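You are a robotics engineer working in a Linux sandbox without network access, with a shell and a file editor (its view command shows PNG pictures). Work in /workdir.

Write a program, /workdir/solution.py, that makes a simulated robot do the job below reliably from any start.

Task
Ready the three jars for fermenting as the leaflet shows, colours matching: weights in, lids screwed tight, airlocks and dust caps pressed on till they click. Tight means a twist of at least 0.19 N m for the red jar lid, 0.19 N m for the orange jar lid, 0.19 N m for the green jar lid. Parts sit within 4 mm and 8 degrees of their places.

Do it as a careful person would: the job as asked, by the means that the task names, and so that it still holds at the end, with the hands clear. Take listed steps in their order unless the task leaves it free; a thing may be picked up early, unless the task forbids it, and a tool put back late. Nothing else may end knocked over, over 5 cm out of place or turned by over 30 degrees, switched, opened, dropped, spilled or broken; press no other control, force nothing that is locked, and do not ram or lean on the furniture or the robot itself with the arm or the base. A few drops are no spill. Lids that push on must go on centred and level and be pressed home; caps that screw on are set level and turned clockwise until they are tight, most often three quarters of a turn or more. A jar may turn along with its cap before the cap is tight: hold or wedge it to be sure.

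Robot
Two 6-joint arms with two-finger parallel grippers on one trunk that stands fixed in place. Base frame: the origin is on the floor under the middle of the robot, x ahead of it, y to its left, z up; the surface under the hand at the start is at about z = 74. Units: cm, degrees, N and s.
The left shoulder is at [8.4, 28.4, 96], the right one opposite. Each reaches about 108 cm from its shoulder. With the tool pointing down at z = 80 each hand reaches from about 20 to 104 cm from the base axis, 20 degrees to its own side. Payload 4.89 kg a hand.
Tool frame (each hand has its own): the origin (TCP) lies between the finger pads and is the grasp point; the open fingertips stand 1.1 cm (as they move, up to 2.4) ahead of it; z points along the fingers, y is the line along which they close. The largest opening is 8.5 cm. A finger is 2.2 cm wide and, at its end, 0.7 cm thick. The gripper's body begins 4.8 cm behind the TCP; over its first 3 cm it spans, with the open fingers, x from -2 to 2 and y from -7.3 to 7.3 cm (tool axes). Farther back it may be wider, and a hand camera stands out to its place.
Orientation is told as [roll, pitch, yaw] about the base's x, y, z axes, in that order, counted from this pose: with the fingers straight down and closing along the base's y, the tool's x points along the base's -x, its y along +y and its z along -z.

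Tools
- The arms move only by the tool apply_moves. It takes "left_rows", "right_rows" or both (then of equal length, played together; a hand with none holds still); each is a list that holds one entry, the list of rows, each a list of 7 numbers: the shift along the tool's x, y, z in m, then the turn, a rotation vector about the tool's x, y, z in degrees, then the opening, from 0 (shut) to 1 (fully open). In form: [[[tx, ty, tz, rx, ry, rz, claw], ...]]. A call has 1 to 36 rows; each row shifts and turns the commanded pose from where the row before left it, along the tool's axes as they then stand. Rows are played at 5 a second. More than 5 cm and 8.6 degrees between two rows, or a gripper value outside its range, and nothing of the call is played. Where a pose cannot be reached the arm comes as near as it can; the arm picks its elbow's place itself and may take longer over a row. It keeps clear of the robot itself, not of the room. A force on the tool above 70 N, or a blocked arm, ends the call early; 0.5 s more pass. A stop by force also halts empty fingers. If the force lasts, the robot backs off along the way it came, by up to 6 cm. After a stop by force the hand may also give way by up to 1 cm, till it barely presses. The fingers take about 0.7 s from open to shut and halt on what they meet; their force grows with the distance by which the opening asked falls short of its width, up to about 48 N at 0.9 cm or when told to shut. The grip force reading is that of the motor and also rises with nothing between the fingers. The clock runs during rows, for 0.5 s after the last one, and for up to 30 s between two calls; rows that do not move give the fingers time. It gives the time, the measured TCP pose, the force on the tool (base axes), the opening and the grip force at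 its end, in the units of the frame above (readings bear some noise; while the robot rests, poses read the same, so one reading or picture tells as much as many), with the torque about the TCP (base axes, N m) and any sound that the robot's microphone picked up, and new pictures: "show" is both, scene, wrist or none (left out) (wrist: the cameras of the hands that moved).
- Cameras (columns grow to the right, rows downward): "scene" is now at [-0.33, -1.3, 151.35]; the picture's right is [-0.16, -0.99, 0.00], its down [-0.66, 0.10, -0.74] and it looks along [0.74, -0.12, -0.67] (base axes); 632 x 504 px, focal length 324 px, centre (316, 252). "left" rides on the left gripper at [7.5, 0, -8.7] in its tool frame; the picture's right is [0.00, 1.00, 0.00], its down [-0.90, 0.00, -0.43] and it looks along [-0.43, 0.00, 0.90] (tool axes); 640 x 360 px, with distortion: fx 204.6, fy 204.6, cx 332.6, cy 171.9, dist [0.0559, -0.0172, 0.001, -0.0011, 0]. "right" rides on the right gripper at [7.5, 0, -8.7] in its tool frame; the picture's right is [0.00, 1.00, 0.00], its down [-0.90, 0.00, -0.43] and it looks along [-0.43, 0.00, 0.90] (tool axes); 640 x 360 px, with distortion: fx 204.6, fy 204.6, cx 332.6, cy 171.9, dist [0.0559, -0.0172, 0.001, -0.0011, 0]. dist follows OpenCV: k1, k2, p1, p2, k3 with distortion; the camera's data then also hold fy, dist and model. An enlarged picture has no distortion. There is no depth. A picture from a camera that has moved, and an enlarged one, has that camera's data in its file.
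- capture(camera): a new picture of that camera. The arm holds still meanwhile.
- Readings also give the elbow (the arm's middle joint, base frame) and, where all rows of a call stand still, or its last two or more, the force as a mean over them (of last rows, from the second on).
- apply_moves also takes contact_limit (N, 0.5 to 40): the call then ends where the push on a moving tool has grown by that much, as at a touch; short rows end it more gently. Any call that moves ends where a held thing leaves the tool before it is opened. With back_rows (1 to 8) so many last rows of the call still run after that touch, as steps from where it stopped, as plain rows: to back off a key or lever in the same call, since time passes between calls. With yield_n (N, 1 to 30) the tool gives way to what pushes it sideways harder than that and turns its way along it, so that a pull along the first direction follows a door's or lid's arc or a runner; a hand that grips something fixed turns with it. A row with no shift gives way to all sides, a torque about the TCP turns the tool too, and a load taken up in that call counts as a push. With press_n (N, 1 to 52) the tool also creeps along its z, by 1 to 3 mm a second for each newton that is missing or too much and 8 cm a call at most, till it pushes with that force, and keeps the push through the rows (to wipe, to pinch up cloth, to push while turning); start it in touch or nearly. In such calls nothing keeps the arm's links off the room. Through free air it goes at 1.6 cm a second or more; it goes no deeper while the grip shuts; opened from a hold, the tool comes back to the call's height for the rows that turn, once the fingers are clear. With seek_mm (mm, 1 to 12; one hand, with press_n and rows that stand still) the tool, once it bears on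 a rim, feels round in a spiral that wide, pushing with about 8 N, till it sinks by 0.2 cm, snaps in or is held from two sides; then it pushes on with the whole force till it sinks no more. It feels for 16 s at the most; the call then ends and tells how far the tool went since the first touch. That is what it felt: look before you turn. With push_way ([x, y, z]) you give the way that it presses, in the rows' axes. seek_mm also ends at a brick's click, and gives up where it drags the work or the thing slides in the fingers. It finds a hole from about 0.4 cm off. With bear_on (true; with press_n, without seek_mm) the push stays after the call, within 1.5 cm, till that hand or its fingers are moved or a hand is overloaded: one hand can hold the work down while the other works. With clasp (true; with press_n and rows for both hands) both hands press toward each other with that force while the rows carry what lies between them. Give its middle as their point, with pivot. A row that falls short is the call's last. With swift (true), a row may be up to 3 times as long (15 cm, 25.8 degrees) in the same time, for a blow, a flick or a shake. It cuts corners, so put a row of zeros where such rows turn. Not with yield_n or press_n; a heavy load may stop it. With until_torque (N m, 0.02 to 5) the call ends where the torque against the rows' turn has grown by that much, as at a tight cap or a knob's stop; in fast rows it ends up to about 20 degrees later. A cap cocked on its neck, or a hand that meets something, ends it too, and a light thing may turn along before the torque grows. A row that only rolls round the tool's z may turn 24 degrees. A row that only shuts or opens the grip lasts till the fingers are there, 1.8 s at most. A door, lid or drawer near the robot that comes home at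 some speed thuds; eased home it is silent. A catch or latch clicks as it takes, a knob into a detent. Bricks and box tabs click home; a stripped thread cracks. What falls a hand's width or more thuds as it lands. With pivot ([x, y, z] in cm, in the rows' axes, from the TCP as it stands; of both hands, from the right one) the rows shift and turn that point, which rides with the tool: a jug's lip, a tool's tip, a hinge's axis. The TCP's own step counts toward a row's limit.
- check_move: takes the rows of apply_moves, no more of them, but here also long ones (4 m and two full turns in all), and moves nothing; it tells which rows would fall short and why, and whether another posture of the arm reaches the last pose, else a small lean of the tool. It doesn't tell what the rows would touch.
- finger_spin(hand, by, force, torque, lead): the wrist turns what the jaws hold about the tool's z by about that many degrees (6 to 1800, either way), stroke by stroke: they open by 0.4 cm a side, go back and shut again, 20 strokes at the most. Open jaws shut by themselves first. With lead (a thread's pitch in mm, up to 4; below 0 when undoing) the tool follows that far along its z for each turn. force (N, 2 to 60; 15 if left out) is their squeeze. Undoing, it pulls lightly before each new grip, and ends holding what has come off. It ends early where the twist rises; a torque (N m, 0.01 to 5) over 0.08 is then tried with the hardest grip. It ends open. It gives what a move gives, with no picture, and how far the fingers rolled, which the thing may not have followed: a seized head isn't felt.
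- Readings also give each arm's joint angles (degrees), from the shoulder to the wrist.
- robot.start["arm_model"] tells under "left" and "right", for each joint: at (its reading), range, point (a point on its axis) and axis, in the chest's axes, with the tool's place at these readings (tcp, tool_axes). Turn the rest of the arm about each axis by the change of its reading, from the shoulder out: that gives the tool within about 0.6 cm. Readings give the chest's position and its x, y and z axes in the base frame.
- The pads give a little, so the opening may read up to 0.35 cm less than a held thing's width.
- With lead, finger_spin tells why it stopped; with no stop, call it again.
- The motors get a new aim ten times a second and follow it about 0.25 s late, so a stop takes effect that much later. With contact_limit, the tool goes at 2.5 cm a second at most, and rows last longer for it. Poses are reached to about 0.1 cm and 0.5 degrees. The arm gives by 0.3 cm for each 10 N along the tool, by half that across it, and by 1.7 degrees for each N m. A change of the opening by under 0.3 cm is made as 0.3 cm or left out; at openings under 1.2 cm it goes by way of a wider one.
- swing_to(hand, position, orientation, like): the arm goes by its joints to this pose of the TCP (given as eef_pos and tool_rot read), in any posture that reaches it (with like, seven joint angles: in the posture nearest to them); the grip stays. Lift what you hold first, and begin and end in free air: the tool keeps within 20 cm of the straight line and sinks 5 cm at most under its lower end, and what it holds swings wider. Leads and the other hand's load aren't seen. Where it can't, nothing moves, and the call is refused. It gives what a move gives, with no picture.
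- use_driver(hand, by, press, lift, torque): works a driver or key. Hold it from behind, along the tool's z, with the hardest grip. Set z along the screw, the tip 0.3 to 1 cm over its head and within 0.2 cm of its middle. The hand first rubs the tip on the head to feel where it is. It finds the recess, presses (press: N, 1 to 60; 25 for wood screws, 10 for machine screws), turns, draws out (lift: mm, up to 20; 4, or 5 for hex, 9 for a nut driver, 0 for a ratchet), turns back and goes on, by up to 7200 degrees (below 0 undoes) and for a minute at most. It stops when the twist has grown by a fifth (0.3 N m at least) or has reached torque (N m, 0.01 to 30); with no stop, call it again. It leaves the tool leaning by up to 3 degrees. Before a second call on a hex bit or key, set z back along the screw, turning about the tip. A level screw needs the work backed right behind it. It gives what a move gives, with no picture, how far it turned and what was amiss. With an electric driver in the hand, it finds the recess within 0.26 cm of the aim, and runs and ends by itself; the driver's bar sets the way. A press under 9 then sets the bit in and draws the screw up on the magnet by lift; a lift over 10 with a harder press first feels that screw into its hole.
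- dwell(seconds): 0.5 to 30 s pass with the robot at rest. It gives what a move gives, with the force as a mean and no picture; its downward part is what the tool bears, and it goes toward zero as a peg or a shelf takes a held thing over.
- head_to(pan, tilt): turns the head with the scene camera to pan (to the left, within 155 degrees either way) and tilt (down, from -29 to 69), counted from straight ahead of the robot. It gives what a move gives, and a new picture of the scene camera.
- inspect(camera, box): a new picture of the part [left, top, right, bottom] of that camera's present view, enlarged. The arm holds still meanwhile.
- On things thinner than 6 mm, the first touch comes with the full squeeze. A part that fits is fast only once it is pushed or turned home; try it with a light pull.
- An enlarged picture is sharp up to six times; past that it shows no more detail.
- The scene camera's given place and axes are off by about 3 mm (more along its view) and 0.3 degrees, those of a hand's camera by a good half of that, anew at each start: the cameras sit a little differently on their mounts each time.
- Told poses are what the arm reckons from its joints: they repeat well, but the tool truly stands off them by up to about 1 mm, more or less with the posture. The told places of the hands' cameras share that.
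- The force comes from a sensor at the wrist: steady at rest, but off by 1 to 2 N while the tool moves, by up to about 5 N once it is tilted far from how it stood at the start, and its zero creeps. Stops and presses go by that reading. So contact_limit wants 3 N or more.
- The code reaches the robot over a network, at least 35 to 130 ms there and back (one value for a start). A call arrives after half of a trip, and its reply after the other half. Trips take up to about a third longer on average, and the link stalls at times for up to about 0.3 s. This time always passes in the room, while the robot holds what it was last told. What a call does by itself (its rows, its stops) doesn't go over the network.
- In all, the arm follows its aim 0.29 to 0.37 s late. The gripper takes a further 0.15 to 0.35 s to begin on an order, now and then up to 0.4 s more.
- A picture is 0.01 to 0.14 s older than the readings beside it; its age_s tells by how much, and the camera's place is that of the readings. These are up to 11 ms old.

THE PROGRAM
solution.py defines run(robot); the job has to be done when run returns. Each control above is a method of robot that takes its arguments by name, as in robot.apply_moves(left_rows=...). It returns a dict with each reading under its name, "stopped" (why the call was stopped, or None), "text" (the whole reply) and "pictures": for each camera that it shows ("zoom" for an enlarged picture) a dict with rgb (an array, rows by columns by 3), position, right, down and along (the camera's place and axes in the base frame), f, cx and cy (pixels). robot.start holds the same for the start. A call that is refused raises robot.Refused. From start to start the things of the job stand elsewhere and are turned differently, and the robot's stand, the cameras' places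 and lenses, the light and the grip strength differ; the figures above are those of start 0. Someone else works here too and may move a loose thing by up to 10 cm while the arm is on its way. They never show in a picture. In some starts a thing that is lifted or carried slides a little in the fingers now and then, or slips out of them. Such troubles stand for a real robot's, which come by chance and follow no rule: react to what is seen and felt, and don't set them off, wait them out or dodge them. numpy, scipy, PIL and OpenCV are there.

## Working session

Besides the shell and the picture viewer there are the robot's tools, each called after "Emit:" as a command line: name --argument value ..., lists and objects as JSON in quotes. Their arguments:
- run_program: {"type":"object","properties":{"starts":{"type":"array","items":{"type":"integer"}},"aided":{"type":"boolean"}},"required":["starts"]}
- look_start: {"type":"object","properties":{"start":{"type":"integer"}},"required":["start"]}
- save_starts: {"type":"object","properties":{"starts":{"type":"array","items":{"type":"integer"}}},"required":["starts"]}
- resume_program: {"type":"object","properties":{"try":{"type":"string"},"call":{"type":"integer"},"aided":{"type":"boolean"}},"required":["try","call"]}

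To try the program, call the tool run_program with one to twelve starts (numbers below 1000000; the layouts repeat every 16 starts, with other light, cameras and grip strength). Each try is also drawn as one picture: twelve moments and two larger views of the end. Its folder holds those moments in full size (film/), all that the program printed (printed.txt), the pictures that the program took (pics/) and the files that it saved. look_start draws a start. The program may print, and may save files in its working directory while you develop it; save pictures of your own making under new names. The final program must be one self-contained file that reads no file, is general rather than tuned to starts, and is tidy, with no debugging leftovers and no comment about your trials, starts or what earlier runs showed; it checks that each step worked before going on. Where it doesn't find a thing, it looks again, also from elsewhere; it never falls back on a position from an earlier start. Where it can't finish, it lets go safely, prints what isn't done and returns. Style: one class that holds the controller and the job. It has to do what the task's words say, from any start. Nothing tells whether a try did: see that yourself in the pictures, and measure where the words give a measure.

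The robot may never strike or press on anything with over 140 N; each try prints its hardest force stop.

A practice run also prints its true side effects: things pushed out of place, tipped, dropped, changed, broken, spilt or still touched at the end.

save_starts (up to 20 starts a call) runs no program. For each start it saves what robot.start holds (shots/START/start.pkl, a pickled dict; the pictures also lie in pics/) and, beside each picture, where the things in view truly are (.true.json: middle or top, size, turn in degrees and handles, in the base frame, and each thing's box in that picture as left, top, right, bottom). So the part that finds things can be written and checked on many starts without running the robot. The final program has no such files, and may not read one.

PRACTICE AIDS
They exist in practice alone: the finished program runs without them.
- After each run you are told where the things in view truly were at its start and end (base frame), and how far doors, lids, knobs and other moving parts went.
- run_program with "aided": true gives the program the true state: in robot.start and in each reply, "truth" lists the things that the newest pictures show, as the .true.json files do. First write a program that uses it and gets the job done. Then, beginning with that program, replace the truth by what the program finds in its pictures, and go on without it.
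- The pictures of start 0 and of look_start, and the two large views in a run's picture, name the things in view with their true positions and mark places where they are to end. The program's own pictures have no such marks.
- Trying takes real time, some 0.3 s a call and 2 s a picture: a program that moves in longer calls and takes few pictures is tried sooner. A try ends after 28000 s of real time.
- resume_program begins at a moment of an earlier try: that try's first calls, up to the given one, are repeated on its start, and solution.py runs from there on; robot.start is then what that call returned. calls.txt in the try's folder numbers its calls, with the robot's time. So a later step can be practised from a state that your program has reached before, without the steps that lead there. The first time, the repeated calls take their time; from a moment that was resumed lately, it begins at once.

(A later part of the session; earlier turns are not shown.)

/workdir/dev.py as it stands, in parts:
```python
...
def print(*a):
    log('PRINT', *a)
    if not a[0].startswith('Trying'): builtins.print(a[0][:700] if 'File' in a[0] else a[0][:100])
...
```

Emit:
run_program --starts '[196,197,198,199,200,201,202,203,204,205,206,207]' --aided false

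```text
start 196: the program ran to its end; ended at 737 s after 376 calls; force stops 0; side effects: none; picture: runs/049_start196/film.png
truly, at the start (base frame, cm): jar holder middle [87.8, -12.9, 75.4], turned 102.0 degrees; radish jar middle [87.0, 10.5, 79.2], turned 140.0 degrees; pickling weight middle [70.2, -11.0, 75.1], turned -144.0 degrees; carrot jar middle [93.6, 33.5, 79.2], turned 8.0 degrees; pickling weight middle [68.1, 2.1, 75.1], turned 22.0 degrees; bean jar middle [77.8, 30.1, 79.2], turned 74.0 degrees; pickling weight middle [69.1, 20.9, 75.1], turned -96.0 degrees; red jar lid middle [71.4, -48.3, 74.9], turned 122.0 degrees; red airlock middle [99.3, -41.7, 75.6], turned -133.0 degrees; red dust cap middle [70.4, -17.9, 74.7], turned 167.0 degrees; orange jar lid middle [70.2, -35.2, 74.9], turned -35.0 degrees; orange airlock middle [91.9, -58.2, 75.6], turned 145.0 degrees; orange dust cap middle [66.9, -27.1, 74.7], turned -88.0 degrees; green jar lid middle [82.5, -54.1, 74.9], turned 102.0 degrees; green airlock middle [96.6, -49.6, 75.6], turned -14.0 degrees; green dust cap middle [81.3, -35.0, 74.7], turned 2.0 degrees
truly, at the end (base frame, cm): jar holder middle [87.9, -12.8, 75.4], turned 101.0 degrees; radish jar middle [89.7, -21.0, 80.0], turned -148.0 degrees; pickling weight middle [86.5, -4.3, 83.5], turned -9.0 degrees; carrot jar middle [87.9, -12.6, 80.0], turned -3.0 degrees; pickling weight middle [89.8, -20.9, 83.5], turned -33.0 degrees; bean jar middle [86.4, -4.3, 80.0], turned 145.0 degrees; pickling weight middle [87.9, -12.7, 83.5], turned -138.0 degrees; red jar lid middle [89.7, -21.0, 85.0], turned -66.0 degrees; red airlock middle [89.7, -21.0, 88.5], turned 180.0 degrees; red dust cap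 middle [89.7, -21.0, 91.7], turned 91.0 degrees; orange jar lid middle [87.9, -12.6, 85.0], turned -150.0 degrees; orange airlock middle [87.9, -12.6, 88.5], turned -180.0 degrees; orange dust cap middle [87.9, -12.6, 91.7], turned 152.0 degrees; green jar lid middle [86.4, -4.3, 85.0], turned 99.0 degrees; green airlock middle [86.4, -4.3, 88.5], turned -164.0 degrees; green dust cap middle [86.4, -4.3, 91.7], turned 2.0 degrees
Trying again: the green jar slid down to its neck and was set back.
Trying again: the red jar doesn't lie as the grasp was planned.
Trying again: the red jar slipped out of the fingers.

start 197: the program ran to its end; ended at 715 s after 370 calls; force stops 0; side effects: none; picture: runs/049_start197/film.png
truly, at the start (base frame, cm): jar holder middle [86.3, -16.3, 75.4], turned -89.0 degrees; radish jar middle [70.2, -10.4, 79.2], turned -38.0 degrees; pickling weight middle [97.6, -2.9, 75.1], turned 13.0 degrees; carrot jar middle [69.2, 3.6, 79.2], turned -105.0 degrees; pickling weight middle [82.8, 11.2, 75.1], turned -138.0 degrees; bean jar middle [75.6, 23.7, 79.2], turned -176.0 degrees; pickling weight middle [91.6, 25.7, 75.1], turned 135.0 degrees; red jar lid middle [97.8, -39.9, 74.9], turned 64.0 degrees; red airlock middle [76.6, -52.8, 75.6], turned 147.0 degrees; red dust cap middle [73.7, -21.5, 74.7], turned 29.0 degrees; orange jar lid middle [68.0, -44.0, 74.9], turned -42.0 degrees; orange airlock middle [99.4, -49.8, 75.6], turned 115.0 degrees; orange dust cap middle [66.4, -21.1, 74.7], turned 39.0 degrees; green jar lid middle [82.0, -39.2, 74.9], turned -94.0 degrees; green airlock middle [71.9, -30.3, 75.6], turned -78.0 degrees; green dust cap middle [95.8, -27.6, 74.7], turned 158.0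 degrees
truly, at the end (base frame, cm): jar holder middle [86.5, -16.3, 75.4], turned -89.0 degrees; radish jar middle [86.6, -7.6, 80.0], turned 44.0 degrees; pickling weight middle [86.6, -7.6, 83.5], turned -10.0 degrees; carrot jar middle [86.7, -16.1, 80.0], turned -125.0 degrees; pickling weight middle [86.7, -24.7, 83.5], turned -155.0 degrees; bean jar middle [86.8, -24.6, 80.0], turned 62.0 degrees; pickling weight middle [86.6, -16.1, 83.5], turned 114.0 degrees; red jar lid middle [86.6, -7.6, 85.0], turned 35.0 degrees; red airlock middle [86.6, -7.6, 88.5], turned 180.0 degrees; red dust cap middle [86.6, -7.6, 91.7], turned -91.0 degrees; orange jar lid middle [86.7, -16.1, 85.0], turned -106.0 degrees; orange airlock middle [86.7, -16.1, 88.5], turned 180.0 degrees; orange dust cap middle [86.7, -16.1, 91.7], turned -6.0 degrees; green jar lid middle [86.8, -24.6, 85.0], turned 119.0 degrees; green airlock middle [86.8, -24.6, 88.5], turned 180.0 degrees; green dust cap middle [86.8, -24.6, 91.7], turned 128.0 degrees

start 198: the program ran to its end; ended at 802 s after 389 calls; force stops 0; side effects: none; picture: runs/049_start198/film.png
truly, at the start (base frame, cm): jar holder middle [91.6, -5.1, 75.4], turned -92.0 degrees; radish jar middle [94.7, 28.4, 79.2], turned -12.0 degrees; pickling weight middle [81.4, 20.3, 75.1], turned -7.0 degrees; carrot jar middle [94.0, 18.5, 79.2], turned -9.0 degrees; pickling weight middle [67.7, 38.0, 75.1], turned -167.0 degrees; bean jar middle [76.6, 12.7, 79.2], turned 144.0 degrees; pickling weight middle [73.0, 27.5, 75.1], turned 41.0 degrees; red jar lid middle [77.6, -10.7, 74.9], turned 152.0 degrees; red airlock middle [82.3, -35.5, 75.6], turned 95.0 degrees; red dust cap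 middle [86.3, 13.5, 74.7], turned 138.0 degrees; orange jar lid middle [74.2, -39.0, 74.9], turned -105.0 degrees; orange airlock middle [74.3, -50.9, 75.6], turned 156.0 degrees; orange dust cap middle [70.1, -1.5, 74.7], turned 96.0 degrees; green jar lid middle [83.5, -51.1, 74.9], turned 95.0 degrees; green airlock middle [96.9, -37.8, 75.6], turned 73.0 degrees; green dust cap middle [82.6, -1.5, 74.7], turned -90.0 degrees
truly, at the end (base frame, cm): jar holder middle [86.8, -5.0, 75.4], turned -86.0 degrees; radish jar middle [86.4, 3.4, 80.0], turned -7.0 degrees; pickling weight middle [87.0, -4.8, 83.5], turned -167.0 degrees; carrot jar middle [86.9, -4.9, 80.0], turned -93.0 degrees; pickling weight middle [86.5, 3.4, 83.5], turned -101.0 degrees; bean jar middle [87.5, -13.4, 80.0], turned 129.0 degrees; pickling weight middle [87.6, -13.3, 83.5], turned 26.0 degrees; red jar lid middle [86.4, 3.4, 85.0], turned 103.0 degrees; red airlock middle [86.4, 3.4, 88.5], turned -179.0 degrees; red dust cap middle [86.4, 3.4, 91.7], turned -162.0 degrees; orange jar lid middle [86.9, -4.9, 85.0], turned -80.0 degrees; orange airlock middle [86.9, -4.9, 88.5], turned -168.0 degrees; orange dust cap middle [86.9, -4.9, 91.7], turned 97.0 degrees; green jar lid middle [87.5, -13.4, 85.0], turned -50.0 degrees; green airlock middle [87.5, -13.4, 88.5], turned -156.0 degrees; green dust cap middle [87.5, -13.4, 91.7], turned -164.0 degrees
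Trying again: the green cap doesn't lie as the grasp was planned.

start 199: the program ran to its end; ended at 752 s after 360 calls; force stops 0; side effects: none; picture: runs/049_start199/film.png
truly, at the start (base frame, cm): jar holder middle [90.2, -7.0, 75.4], turned 89.0 degrees; radish jar middle [87.1, 44.3, 79.2], turned 86.0 degrees; pickling weight middle [79.4, -8.9, 75.1], turned -88.0 degrees; carrot jar middle [76.7, 22.7, 79.2], turned 179.0 degrees; pickling weight middle [77.3, -1.5, 75.1], turned 7.0 degrees; bean jar middle [73.5, 13.7, 79.2], turned -136.0 degrees; pickling weight middle [77.3, 4.8, 75.1], turned 6.0 degrees; red jar lid middle [70.3, -47.4, 74.9], turned 32.0 degrees; red airlock middle [96.0, -27.0, 75.6], turned 79.0 degrees; red dust cap middle [69.2, -26.3, 74.7], turned -29.0 degrees; orange jar lid middle [78.3, -25.5, 74.9], turned 143.0 degrees; orange airlock middle [82.9, -48.9, 75.6], turned 93.0 degrees; orange dust cap middle [69.5, -8.8, 74.7], turned -145.0 degrees; green jar lid middle [101.4, -42.7, 74.9], turned 82.0 degrees; green airlock middle [69.2, -34.4, 75.6], turned -172.0 degrees; green dust cap middle [86.4, 17.6, 74.7], turned -121.0 degrees
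truly, at the end (base frame, cm): jar holder middle [87.4, -7.0, 75.4], turned 108.0 degrees; radish jar middle [90.1, -14.9, 80.0], turned 34.0 degrees; pickling weight middle [90.1, -14.8, 83.5], turned 129.0 degrees; carrot jar middle [87.4, -6.8, 80.0], turned 60.0 degrees; pickling weight middle [87.5, -6.8, 83.5], turned -144.0 degrees; bean jar middle [84.9, 1.2, 80.0], turned -108.0 degrees; pickling weight middle [84.9, 1.2, 83.5], turned 33.0 degrees; red jar lid middle [90.1, -14.9, 85.0], turned -142.0 degrees; red airlock middle [90.1, -14.9, 88.5], turned -174.0 degrees; red dust cap middle [90.1, -14.9, 91.7], turned -148.0 degrees; orange jar lid middle [87.4, -6.8, 85.0], turned 178.0 degrees; orange airlock middle [87.4, -6.8, 88.5], turned -166.0 degrees; orange dust cap middle [87.4, -6.8, 91.7], turned 92.0 degrees; green jar lid middle [84.9, 1.2, 85.0], turned -38.0 degrees; green airlock middle [84.9, 1.2, 88.5], turned -180.0 degrees; green dust cap middle [84.9, 1.2, 91.7], turned -121.0 degrees
Trying again: the first weight doesn't lie as the grasp was planned.

start 200: the program ran to its end; ended at 818 s after 384 calls; force stops 0; side effects: none; picture: runs/049_start200/film.png
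truly, at the start (base frame, cm): jar holder middle [86.9, -3.3, 75.4], turned -88.0 degrees; radish jar middle [77.1, 2.7, 79.2], turned 2.0 degrees; pickling weight middle [88.7, 19.7, 75.1], turned -46.0 degrees; carrot jar middle [94.5, 43.0, 79.2], turned -33.0 degrees; pickling weight middle [98.4, 8.1, 75.1], turned 57.0 degrees; bean jar middle [76.3, 11.3, 79.2], turned 149.0 degrees; pickling weight middle [78.0, 32.0, 75.1], turned 21.0 degrees; red jar lid middle [91.1, -50.2, 74.9], turned -70.0 degrees; red airlock middle [97.2, -4.9, 75.6], turned 110.0 degrees; red dust cap middle [66.0, -18.3, 74.7], turned -60.0 degrees; orange jar lid middle [78.4, -27.2, 74.9], turned 51.0 degrees; orange airlock middle [99.2, -32.5, 75.6], turned 126.0 degrees; orange dust cap middle [66.7, -28.8, 74.7], turned -17.0 degrees; green jar lid middle [98.0, -19.9, 74.9], turned -117.0 degrees; green airlock middle [77.4, -16.1, 75.6], turned 67.0 degrees; green dust cap middle [69.2, -0.3, 74.7], turned 73.0 degrees
truly, at the end (base frame, cm): jar holder middle [86.6, -4.3, 75.4], turned -83.0 degrees; radish jar middle [85.6, 4.1, 80.0], turned 105.0 degrees; pickling weight middle [87.8, -12.5, 83.5], turned -117.0 degrees; carrot jar middle [86.7, -4.3, 80.0], turned -100.0 degrees; pickling weight middle [86.9, -4.3, 83.5], turned -41.0 degrees; bean jar middle [87.8, -12.5, 80.0], turned 94.0 degrees; pickling weight middle [85.6, 4.2, 83.5], turned 78.0 degrees; red jar lid middle [85.6, 4.1, 85.0], turned -159.0 degrees; red airlock middle [85.6, 4.1, 88.5], turned -153.0 degrees; red dust cap middle [85.6, 4.1, 91.7], turned 48.0 degrees; orange jar lid middle [86.7, -4.3, 85.0], turned -106.0 degrees; orange airlock middle [86.7, -4.3, 88.5], turned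 -180.0 degrees; orange dust cap middle [86.7, -4.3, 91.7], turned -17.0 degrees; green jar lid middle [87.8, -12.5, 85.0], turned 86.0 degrees; green airlock middle [87.8, -12.5, 88.5], turned -166.0 degrees; green dust cap middle [87.8, -12.5, 91.7], turned -13.0 degrees

start 201: the program ran to its end; ended at 615 s after 323 calls; force stops 0; side effects: none; picture: runs/049_start201/film.png
truly, at the start (base frame, cm): jar holder middle [83.2, -23.9, 75.4], turned -86.0 degrees; radish jar middle [102.5, 5.3, 79.2], turned -95.0 degrees; pickling weight middle [70.2, -1.6, 75.1], turned 61.0 degrees; carrot jar middle [79.7, 9.2, 79.2], turned 86.0 degrees; pickling weight middle [70.0, -21.3, 75.1], turned -16.0 degrees; bean jar middle [92.3, -0.6, 79.2], turned -157.0 degrees; pickling weight middle [83.4, 18.0, 75.1], turned -20.0 degrees; red jar lid middle [82.6, -56.4, 74.9], turned -176.0 degrees; red airlock middle [104.5, -45.3, 75.6], turned -143.0 degrees; red dust cap middle [76.8, -5.5, 74.7], turned -176.0 degrees; orange jar lid middle [80.3, -69.3, 74.9], turned 137.0 degrees; orange airlock middle [72.6, -34.1, 75.6], turned 95.0 degrees; orange dust cap middle [97.6, -37.5, 74.7], turned 69.0 degrees; green jar lid middle [69.9, -43.9, 74.9], turned -28.0 degrees; green airlock middle [95.1, -23.7, 75.6], turned 83.0 degrees; green dust cap middle [65.9, -28.5, 74.7], turned -177.0 degrees
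truly, at the end (base frame, cm): jar holder middle [83.3, -23.9, 75.4], turned -86.0 degrees; radish jar middle [82.9, -15.3, 80.0], turned -151.0 degrees; pickling weight middle [83.4, -23.8, 83.5], turned 32.0 degrees; carrot jar middle [83.5, -23.8, 80.0], turned 57.0 degrees; pickling weight middle [84.2, -32.3, 83.5], turned -46.0 degrees; bean jar middle [84.1, -32.2, 80.0], turned 82.0 degrees; pickling weight middle [82.9, -15.3, 83.5], turned -28.0 degrees; red jar lid middle [82.9, -15.3, 85.0], turned 147.0 degrees; red airlock middle [82.9, -15.3, 88.5], turned 173.0 degrees; red dust cap middle [82.9, -15.3, 91.7], turned -150.0 degrees; orange jar lid middle [83.5, -23.8, 85.0], turned -10.0 degrees; orange airlock middle [83.5, -23.8, 88.5], turned -165.0 degrees; orange dust cap middle [83.5, -23.8, 91.7], turned 54.0 degrees; green jar lid middle [84.1, -32.2, 85.0], turned 144.0 degrees; green airlock middle [84.1, -32.2, 88.5], turned -171.0 degrees; green dust cap middle [84.1, -32.2, 91.7], turned -178.0 degrees

start 202: the program ran to its end; ended at 710 s after 353 calls; force stops 0; side effects: none; picture: runs/049_start202/film.png
truly, at the start (base frame, cm): jar holder middle [85.6, -4.4, 75.4], turned -89.0 degrees; radish jar middle [81.5, 31.9, 79.2], turned 137.0 degrees; pickling weight middle [66.7, -1.7, 75.1], turned 55.0 degrees; carrot jar middle [70.6, 19.7, 79.2], turned 125.0 degrees; pickling weight middle [100.0, 25.3, 75.1], turned -119.0 degrees; bean jar middle [86.3, 19.6, 79.2], turned -73.0 degrees; pickling weight middle [66.4, 8.5, 75.1], turned -94.0 degrees; red jar lid middle [70.8, -48.8, 74.9], turned -91.0 degrees; red airlock middle [81.4, -26.3, 75.6], turned 110.0 degrees; red dust cap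 middle [66.5, -12.4, 74.7], turned -152.0 degrees; orange jar lid middle [97.6, 2.6, 74.9], turned 111.0 degrees; orange airlock middle [68.0, -31.6, 75.6], turned 170.0 degrees; orange dust cap middle [69.3, -22.7, 74.7], turned -103.0 degrees; green jar lid middle [79.1, -41.4, 74.9], turned 176.0 degrees; green airlock middle [75.8, -6.1, 75.6], turned -9.0 degrees; green dust cap middle [94.7, -17.5, 74.7], turned -133.0 degrees
truly, at the end (base frame, cm): jar holder middle [85.7, -4.4, 75.4], turned -89.0 degrees; radish jar middle [85.7, 4.1, 80.0], turned 178.0 degrees; pickling weight middle [86.2, -12.8, 83.5], turned 43.0 degrees; carrot jar middle [85.9, -4.2, 80.0], turned 37.0 degrees; pickling weight middle [85.9, -4.3, 83.5], turned 154.0 degrees; bean jar middle [86.1, -12.7, 80.0], turned -67.0 degrees; pickling weight middle [85.7, 4.1, 83.5], turned -38.0 degrees; red jar lid middle [85.7, 4.1, 85.0], turned -152.0 degrees; red airlock middle [85.7, 4.1, 88.5], turned 179.0 degrees; red dust cap middle [85.7, 4.1, 91.7], turned -47.0 degrees; orange jar lid middle [85.9, -4.2, 85.0], turned -66.0 degrees; orange airlock middle [85.9, -4.2, 88.5], turned 174.0 degrees; orange dust cap middle [85.9, -4.2, 91.7], turned 152.0 degrees; green jar lid middle [86.1, -12.7, 85.0], turned 28.0 degrees; green airlock middle [86.1, -12.7, 88.5], turned 175.0 degrees; green dust cap middle [86.1, -12.7, 91.7], turned -163.0 degrees
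Trying again: the orange lid doesn't lie as the grasp was planned.

start 203: the program ran to its end; ended at 664 s after 339 calls; force stops 0; side effects: none; picture: runs/049_start203/film.png
truly, at the start (base frame, cm): jar holder middle [89.7, -0.7, 75.4], turned -129.0 degrees; radish jar middle [66.7, 18.2, 79.2], turned -73.0 degrees; pickling weight middle [72.2, 7.1, 75.1], turned -92.0 degrees; carrot jar middle [74.8, 36.8, 79.2], turned -101.0 degrees; pickling weight middle [82.9, 24.2, 75.1], turned 2.0 degrees; bean jar middle [96.4, 26.1, 79.2], turned -108.0 degrees; pickling weight middle [94.3, 43.2, 75.1], turned 22.0 degrees; red jar lid middle [79.7, -27.9, 74.9], turned -114.0 degrees; red airlock middle [72.3, -44.5, 75.6], turned 75.0 degrees; red dust cap middle [80.9, 16.9, 74.7], turned -87.0 degrees; orange jar lid middle [103.4, -35.8, 74.9], turned -120.0 degrees; orange airlock middle [92.3, -32.2, 78.1], turned -85.0 degrees; orange dust cap middle [80.1, -40.9, 74.7], turned 157.0 degrees; green jar lid middle [72.0, -54.2, 74.9], turned 158.0 degrees; green airlock middle [91.1, -49.3, 75.6], turned 122.0 degrees; green dust cap middle [70.4, -19.9, 74.7], turned -39.0 degrees
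truly, at the end (base frame, cm): jar holder middle [84.9, -0.7, 75.4], turned -110.0 degrees; radish jar middle [88.0, 7.3, 80.0], turned -16.0 degrees; pickling weight middle [82.2, -8.6, 83.5], turned -136.0 degrees; carrot jar middle [85.1, -0.7, 80.0], turned 88.0 degrees; pickling weight middle [88.0, 7.3, 83.5], turned 58.0 degrees; bean jar middle [82.1, -8.6, 80.0], turned 118.0 degrees; pickling weight middle [85.1, -0.6, 83.5], turned 102.0 degrees; red jar lid middle [88.0, 7.3, 85.0], turned 18.0 degrees; red airlock middle [88.0, 7.3, 88.5], turned 149.0 degrees; red dust cap middle [88.0, 7.3, 91.7], turned -87.0 degrees; orange jar lid middle [85.1, -0.7, 85.0], turned 117.0 degrees; orange airlock middle [85.1, -0.7, 88.5], turned -85.0 degrees; orange dust cap middle [85.1, -0.7, 91.7], turned 157.0 degrees; green jar lid middle [82.1, -8.6, 85.0], turned 8.0 degrees; green airlock middle [82.1, -8.6, 88.5], turned -180.0 degrees; green dust cap middle [82.1, -8.6, 91.7], turned -39.0 degrees

start 204: the program ran to its end; ended at 772 s after 380 calls; force stops 0; side effects: none; picture: runs/049_start204/film.png
truly, at the start (base frame, cm): jar holder middle [87.0, -15.0, 75.4], turned -90.0 degrees; radish jar middle [74.1, 3.4, 79.2], turned 61.0 degrees; pickling weight middle [66.9, -5.3, 75.1], turned 100.0 degrees; carrot jar middle [85.3, 3.0, 79.2], turned 104.0 degrees; pickling weight middle [94.8, 2.9, 75.1], turned 2.0 degrees; bean jar middle [74.8, 13.1, 79.2], turned 149.0 degrees; pickling weight middle [84.1, 21.6, 75.1], turned 96.0 degrees; red jar lid middle [79.2, -44.2, 74.9], turned -110.0 degrees; red airlock middle [72.4, -32.9, 75.6], turned 178.0 degrees; red dust cap middle [98.7, -10.8, 74.7],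 turned -12.0 degrees; orange jar lid middle [74.7, -19.9, 74.9], turned 164.0 degrees; orange airlock middle [97.8, -46.9, 75.6], turned -155.0 degrees; orange dust cap middle [96.6, -22.5, 74.7], turned -65.0 degrees; green jar lid middle [66.3, -23.3, 74.9], turned -172.0 degrees; green airlock middle [69.3, -43.3, 75.6], turned -16.0 degrees; green dust cap middle [73.9, -8.1, 74.7], turned 104.0 degrees
truly, at the end (base frame, cm): jar holder middle [87.2, -15.0, 75.4], turned -90.0 degrees; radish jar middle [87.4, -6.4, 80.0], turned -98.0 degrees; pickling weight middle [87.3, -23.5, 83.5], turned 63.0 degrees; carrot jar middle [87.3, -14.9, 80.0], turned -178.0 degrees; pickling weight middle [87.4, -6.4, 83.5], turned 174.0 degrees; bean jar middle [87.3, -23.4, 80.0], turned 67.0 degrees; pickling weight middle [87.5, -14.9, 83.5], turned 72.0 degrees; red jar lid middle [87.4, -6.4, 85.0], turned -164.0 degrees; red airlock middle [87.4, -6.4, 88.5], turned -180.0 degrees; red dust cap middle [87.4, -6.4, 91.7], turned -13.0 degrees; orange jar lid middle [87.3, -14.9, 85.0], turned 93.0 degrees; orange airlock middle [87.3, -14.9, 88.5], turned 180.0 degrees; orange dust cap middle [87.3, -14.9, 91.7], turned -125.0 degrees; green jar lid middle [87.3, -23.4, 85.0], turned 22.0 degrees; green airlock middle [87.3, -23.4, 88.5], turned -180.0 degrees; green dust cap middle [87.3, -23.4, 91.7], turned 103.0 degrees

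start 205: the program ran to its end; ended at 707 s after 347 calls; force stops 0; side effects: none; picture: runs/049_start205/film.png
truly, at the start (base frame, cm): jar holder middle [87.0, -15.0, 75.4], turned -90.0 degrees; radish jar middle [94.8, 16.1, 79.2], turned 21.0 degrees; pickling weight middle [71.7, -2.9, 75.1], turned -136.0 degrees; carrot jar middle [72.3, 20.4, 79.2], turned -8.0 degrees; pickling weight middle [82.3, 5.8, 75.1], turned -87.0 degrees; bean jar middle [85.9, 14.6, 79.2], turned -124.0 degrees; pickling weight middle [74.0, 32.2, 75.1], turned 16.0 degrees; red jar lid middle [90.3, -57.1, 74.9], turned -5.0 degrees; red airlock middle [105.8, -53.9, 75.6], turned 169.0 degrees; red dust cap middle [67.7, -32.2, 74.7], turned 180.0 degrees; orange jar lid middle [75.7, -30.6, 74.9], turned 119.0 degrees; orange airlock middle [70.3, -41.0, 75.6], turned 84.0 degrees; orange dust cap middle [77.1, -16.3, 74.7], turned 75.0 degrees; green jar lid middle [82.3, -45.3, 74.9], turned -27.0 degrees; green airlock middle [96.4, -18.1, 75.6], turned -44.0 degrees; green dust cap middle [68.7, -10.9, 74.7], turned 159.0 degrees
truly, at the end (base frame, cm): jar holder middle [87.2, -15.0, 75.4], turned -91.0 degrees; radish jar middle [87.4, -6.3, 80.0], turned -112.0 degrees; pickling weight middle [87.3, -23.3, 83.5], turned 143.0 degrees; carrot jar middle [87.3, -14.8, 80.0], turned -65.0 degrees; bean jar middle [87.2, -23.3, 80.0], turned -176.0 degrees; pickling weight middle [87.5, -6.2, 83.5], turned -147.0 degrees; red jar lid middle [87.4, -6.3, 85.0], turned 3.0 degrees; red airlock middle [87.4, -6.3, 88.5], turned -176.0 degrees; red dust cap middle [87.4, -6.3, 91.7], turned 180.0 degrees; orange jar lid middle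 [87.3, -14.8, 85.0], turned 18.0 degrees; orange airlock middle [87.3, -14.8, 88.5], turned -180.0 degrees; orange dust cap middle [87.3, -14.8, 91.7], turned 45.0 degrees; green jar lid middle [87.2, -23.3, 85.0], turned 120.0 degrees; green airlock middle [87.2, -23.3, 88.5], turned 171.0 degrees; green dust cap middle [87.2, -23.3, 91.7], turned 158.0 degrees
Trying again: the red airlock doesn't lie as the grasp was planned.

start 206: the program ran to its end; ended at 653 s after 338 calls; force stops 0; side effects: none; picture: runs/049_start206/film.png
truly, at the start (base frame, cm): jar holder middle [88.6, -24.0, 75.4], turned -89.0 degrees; radish jar middle [73.6, 10.5, 79.2], turned 37.0 degrees; pickling weight middle [97.8, -35.4, 75.1], turned -64.0 degrees; carrot jar middle [84.3, 2.6, 79.2], turned -136.0 degrees; pickling weight middle [66.9, -9.6, 75.1], turned -75.0 degrees; bean jar middle [76.7, -14.9, 79.2], turned -19.0 degrees; pickling weight middle [93.5, -2.2, 75.1], turned -93.0 degrees; red jar lid middle [67.1, -73.7, 74.9], turned 93.0 degrees; red airlock middle [82.1, -61.3, 75.6], turned -175.0 degrees; red dust cap middle [98.9, -12.0, 74.7], turned 82.0 degrees; orange jar lid middle [82.0, -52.4, 74.9], turned 109.0 degrees; orange airlock middle [67.7, -50.9, 75.6], turned 134.0 degrees; orange dust cap middle [69.4, -38.0, 74.7], turned 127.0 degrees; green jar lid middle [72.1, -63.6, 74.9], turned 1.0 degrees; green airlock middle [68.2, -23.7, 75.6], turned 170.0 degrees; green dust cap middle [68.1, -30.2, 74.7], turned 60.0 degrees
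truly, at the end (base frame, cm): jar holder middle [88.8, -24.0, 75.4], turned -90.0 degrees; radish jar middle [89.0, -15.3, 80.0], turned -3.0 degrees; pickling weight middle [89.0, -15.3, 83.5], turned 160.0 degrees; carrot jar middle [89.0, -23.8, 80.0], turned -103.0 degrees; pickling weight middle [89.1, -32.3, 83.5], turned -92.0 degrees; bean jar middle [89.0, -32.3, 80.0], turned -36.0 degrees; pickling weight middle [89.0, -23.8, 83.5], turned -118.0 degrees; red jar lid middle [89.0, -15.3, 85.0], turned 78.0 degrees; red airlock middle [89.0, -15.3, 88.5], turned 180.0 degrees; red dust cap middle [89.0, -15.3, 91.7], turned -83.0 degrees; orange jar lid middle [89.0, -23.8, 85.0], turned 6.0 degrees; orange airlock middle [89.0, -23.8, 88.5], turned 180.0 degrees; orange dust cap middle [89.0, -23.8, 91.7], turned 82.0 degrees; green jar lid middle [89.0, -32.3, 85.0], turned -150.0 degrees; green airlock middle [89.0, -32.3, 88.5], turned 180.0 degrees; green dust cap middle [89.0, -32.3, 91.7], turned 104.0 degrees

start 207: the program ran to its end; ended at 769 s after 374 calls; force stops 0; side effects: none; picture: runs/049_start207/film.png
truly, at the start (base frame, cm): jar holder middle [87.0, 5.0, 75.4], turned -90.0 degrees; radish jar middle [82.5, 24.4, 79.2], turned 129.0 degrees; pickling weight middle [68.2, 33.2, 75.1], turned 17.0 degrees; carrot jar middle [92.7, 33.8, 79.2], turned -39.0 degrees; pickling weight middle [71.8, 13.1, 75.1], turned -44.0 degrees; bean jar middle [96.3, 17.6, 79.2], turned -180.0 degrees; pickling weight middle [75.4, 34.1, 75.1], turned 146.0 degrees; red jar lid middle [78.0, -27.9, 74.9], turned -27.0 degrees; red airlock middle [72.7, -15.2, 75.6], turned -124.0 degrees; red dust cap middle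 [71.2, 21.3, 74.7], turned 2.0 degrees; orange jar lid middle [78.0, -0.4, 74.9], turned -174.0 degrees; orange airlock middle [95.5, -5.9, 75.6], turned -57.0 degrees; orange dust cap middle [72.0, -36.2, 74.7], turned -141.0 degrees; green jar lid middle [68.0, -24.3, 74.9], turned 14.0 degrees; green airlock middle [79.0, -40.1, 75.6], turned -87.0 degrees; green dust cap middle [69.1, 0.7, 74.7], turned -3.0 degrees
truly, at the end (base frame, cm): jar holder middle [86.2, 4.9, 75.4], turned -90.0 degrees; radish jar middle [86.5, 13.5, 80.0], turned 9.0 degrees; pickling weight middle [86.4, 13.5, 83.5], turned -89.0 degrees; carrot jar middle [86.4, 5.0, 80.0], turned 180.0 degrees; pickling weight middle [86.4, -3.4, 83.5], turned -147.0 degrees; bean jar middle [86.4, -3.4, 80.0], turned 96.0 degrees; pickling weight middle [86.4, 5.0, 83.5], turned -175.0 degrees; red jar lid middle [86.5, 13.5, 85.0], turned -12.0 degrees; red airlock middle [86.5, 13.5, 88.5], turned -180.0 degrees; red dust cap middle [86.5, 13.5, 91.7], turned 62.0 degrees; orange jar lid middle [86.4, 5.0, 85.0], turned -145.0 degrees; orange airlock middle [86.4, 5.0, 88.5], turned 117.0 degrees; orange dust cap middle [86.4, 5.0, 91.7], turned 104.0 degrees; green jar lid middle [86.4, -3.4, 85.0], turned 169.0 degrees; green airlock middle [86.4, -3.4, 88.5], turned -180.0 degrees; green dust cap middle [86.4, -3.4, 91.7], turned -3.0 degrees
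Trying again: the orange airlock doesn't lie as the grasp was planned.
```

```bash
cd /workdir && md5sum solution.py final_v4.py && ls runs | tail -20 && ls runs/049_start205 && ls runs/049_start205/pics/*.png | wc -l && cat runs/049_start205/printed.txt && cat mont.py
```

```text
406b9e3537a3a2a40c4b068ef1f95a6b  solution.py
406b9e3537a3a2a40c4b068ef1f95a6b  final_v4.py
046_start195
047_start189
047_start192
047_start194
047_start195
048_start189
048_start194
048_start195
049_start196
049_start197
049_start198
049_start199
049_start200
049_start201
049_start202
049_start203
049_start204
049_start205
049_start206
049_start207
calls.txt
film
film.png
pics
printed.txt
solution.py
86
Trying again: the red airlock doesn't lie as the grasp was planned.
import sys
from PIL import Image
out=sys.argv[1]; cols=int(sys.argv[2]); sc=float(sys.argv[3]); fs=sys.argv[4:]
ims=[Image.open(f).convert('RGB') for f in fs]
ims=[i.resize((int(i.width*sc),int(i.height*sc)),Image.LANCZOS) if sc!=1 else i for i in ims]
w=max(i.width for i in ims); h=max(i.height for i in ims)
M=Image.new('RGB',(w*cols,h*((len(ims)+cols-1)//cols)))
from PIL import ImageDraw
for k,i in enumerate(ims):
    M.paste(i,((k%cols)*w,(k//cols)*h)); ImageDraw.Draw(M).text(((k%cols)*w+2,(k//cols)*h+2),fs[k].split('/')[-1],fill=(255,255,0))
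M.save(out)
```

```bash
cd /workdir && wc -l solution.py && ls runs/049_start205/pics/*.png | xargs -n1 basename | tr '\n' ' ' && ls runs/049_start205/film
```

```text
1777 solution.py
000_left.png 000_right.png 000_scene.png 001_zoom.png 003_zoom.png 006_scene.png 007_zoom.png 008_zoom.png 009_zoom.png 012_zoom.png 014_zoom.png 018_zoom.png 023_zoom.png 032_zoom.png 035_zoom.png 041_zoom.png 047_zoom.png 052_zoom.png 055_zoom.png 062_zoom.png 069_zoom.png 073_zoom.png 077_zoom.png 083_zoom.png 090_zoom.png 092_zoom.png 096_zoom.png 100_zoom.png 107_zoom.png 110_zoom.png 113_zoom.png 118_zoom.png 125_zoom.png 128_zoom.png 132_zoom.png 136_zoom.png 145_zoom.png 148_zoom.png 153_zoom.png 159_zoom.png 162_zoom.png 165_zoom.png 169_zoom.png 175_zoom.png 201_zoom.png 203_zoom.png 206_zoom.png 211_zoom.png 216_zoom.png 234_zoom.png 236_zoom.png 240_zoom.png 244_zoom.png 249_zoom.png 267_zoom.png 269_zoom.png 272_zoom.png 277_zoom.png 287_zoom.png 290_zoom.png 292_zoom.png 294_zoom.png 295_zoom.png 296_zoom.png 298_zoom.png 301_zoom.png 305_zoom.png 315_zoom.png 318_zoom.png 321_zoom.png 327_zoom.png 329_zoom.png 339_zoom.png 341_zoom.png 344_zoom.png 349_zoom.png 356_zoom.png 358_zoom.png 361_zoom.png 365_zoom.png 374_zoom.png 376_zoom.png 379_zoom.png 384_zoom.png 386_zoom.png 394_zoom.png 00_0s.png
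01_21s.png
02_61s.png
03_88s.png
04_119s.png
05_167s.png
06_213s.png
07_303s.png
08_379s.png
09_474s.png
10_665s.png
11_707s.png
```

```bash
cd /workdir && python mont.py m1.png 6 0.36 $(ls runs/049_start205/pics/*zoom.png | sed -n 18,53p) && python -c "
from PIL import Image; print(Image.open('m1.png').size)"
```

```text
(1380, 768)
```

View /workdir/m1.png

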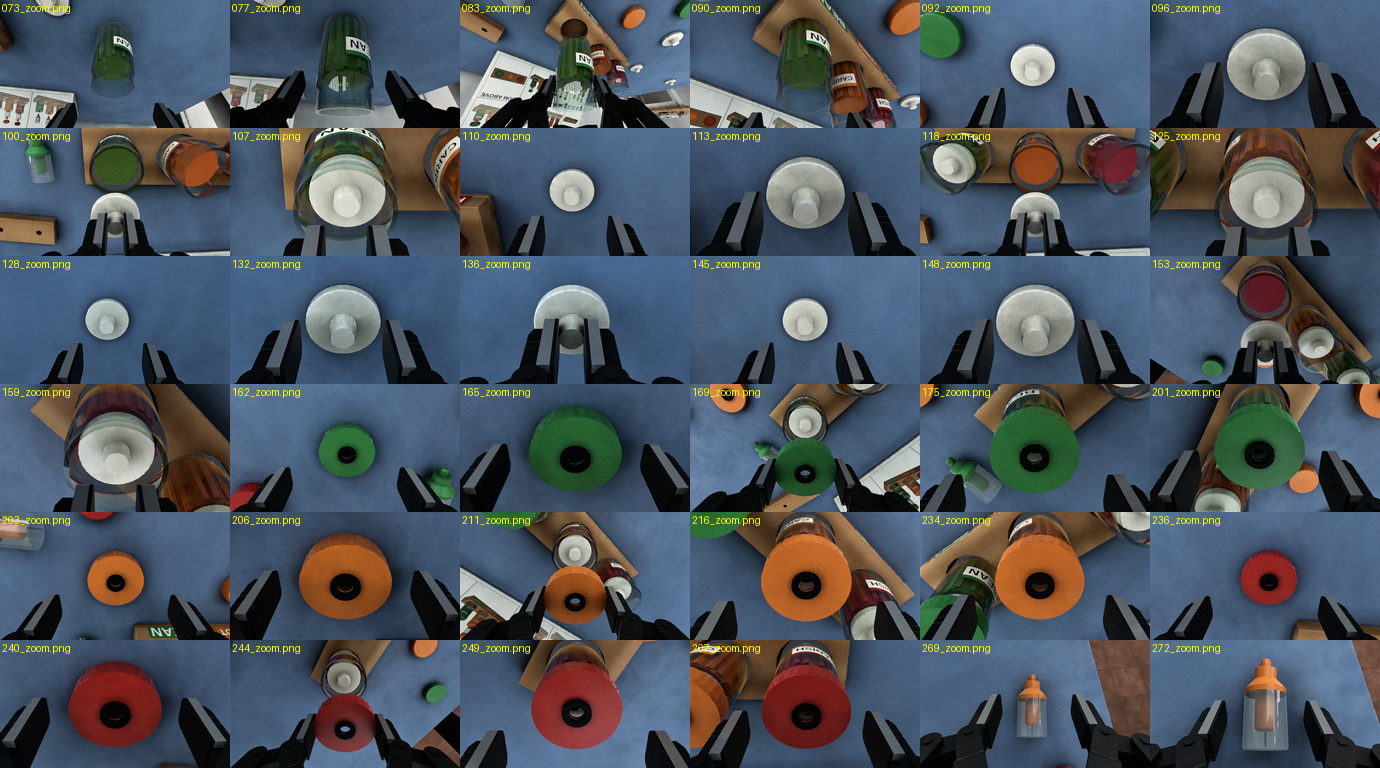

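View /workdir/runs/049_start205/film.png

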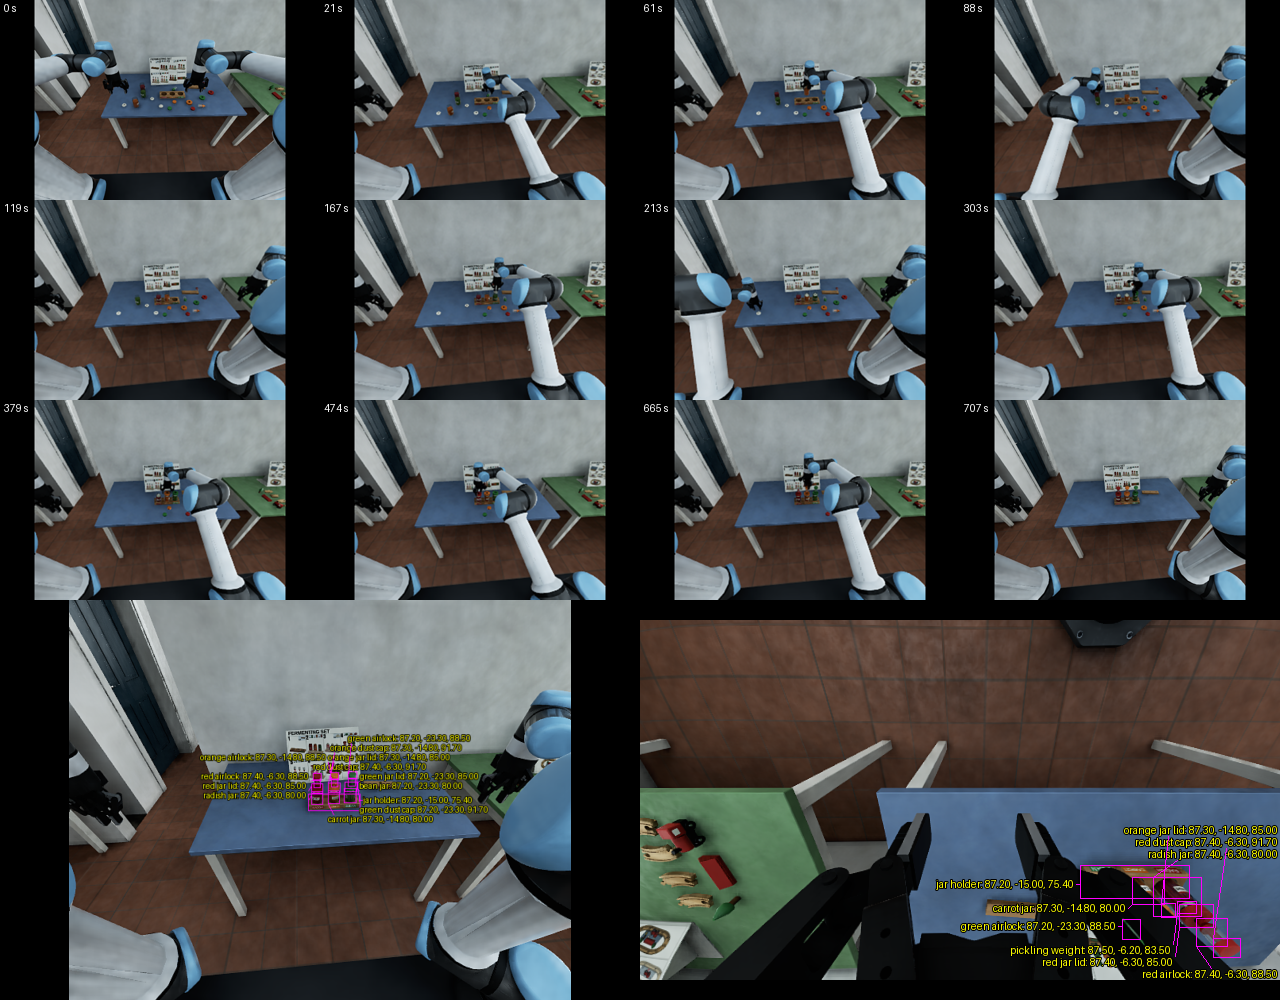

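```bash
cd /workdir && grep -n -i -E "truth|open\(|imwrite|\.save\(|debug|pickle|json|start [0-9]|trial|TODO" solution.py | head -20; grep -n "^class \|^def \|^import\|^from" solution.py; sed -n 128,150p runs/049_start205/calls.txt | cut -c1-170
```

```text
441:        trials = chance.normal(size=(5000, len(motions))) * np.linspace(0, 1.6, 5000)[:, None]
443:            columns = np.clip(np.rint(2 * (trials @ slopes.T + reach)).astype(int), 0, 4 * reach)
444:            merit = nearness[np.arange(len(points)), columns].mean(1) - 0.01 * length(trials) ** 2
445:            best = trials[np.argsort(-merit)[:60]]
447:            trials = np.concatenate([best, a + (b - c) * chance.normal(size=(1500, 1))])
6:import re
7:from contextlib import suppress
8:from functools import cache
9:from itertools import product
10:from types import SimpleNamespace as Record
12:import cv2
13:import numpy as np
14:from scipy.ndimage import gaussian_filter1d, maximum_filter1d
15:from scipy.sparse.csgraph import dijkstra
16:from scipy.spatial.transform import Rotation
92:def turn(axis, degrees):
97:def wrap(degrees):
101:def length(vectors):
105:def heading(vector):
109:def copy_of(thing, **changes):
113:def circle(height, radius, count=48):
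120:def line(start, end, count):
126:def corners(thing):
133:def middle(thing):
138:def extents(thing):
146:def distance(thing, points):
159:def opaque_at(thing, points):
171:def outline(thing, eye):
195:def project(view, points):
201:def lift(view, pixels, height):
208:def disc(radius):
212:def fill(image, pixels, value):
218:def hulls(thing):
227:def surface(*things):
232:def resting(thing, place, yaw, lean):
241:def tip_reach(width):
246:def frames(poses):
251:def moved(poses, shift):
257:def arm(hand, poses):
283:def gripper_balls(width):
297:def load_balls(load):
305:def clearance(hand, poses, width, load, obstacles, low=0.0):
334:def in_tool(thing, pos, rot):
339:def in_base(load, pos, rot):
344:def attitude(load):
349:def lean_of(thing):
355:def grip_on(part):
360:def setting_down(load):
372:def kindred(colour):
377:def gains(colour):
391:def match_paints(view, tints, thing, roam):
419:def match_edges(view, points, tangents, motions, done):
458:class JarSetter:
1776:def run(robot):
128 264.1 s apply_moves
129 264.2 s inspect
130 270.2 s apply_moves
131 270.4 s inspect
132 271.4 s apply_moves
133 273.7 s apply_moves
134 273.9 s inspect
135 276.2 s apply_moves
136 277.7 s apply_moves
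137 281.3 s apply_moves
138 281.4 s inspect
139 283.1 s apply_moves
140 285.9 s apply_moves
141 288.2 s apply_moves
142 289.7 s apply_moves
143 289.9 s inspect
144 291.7 s apply_moves
145 294.5 s apply_moves
146 296.7 s apply_moves
147 298.8 s apply_moves
148 303.3 s apply_moves
149 305.6 s apply_moves
150 309.0 s apply_moves
```

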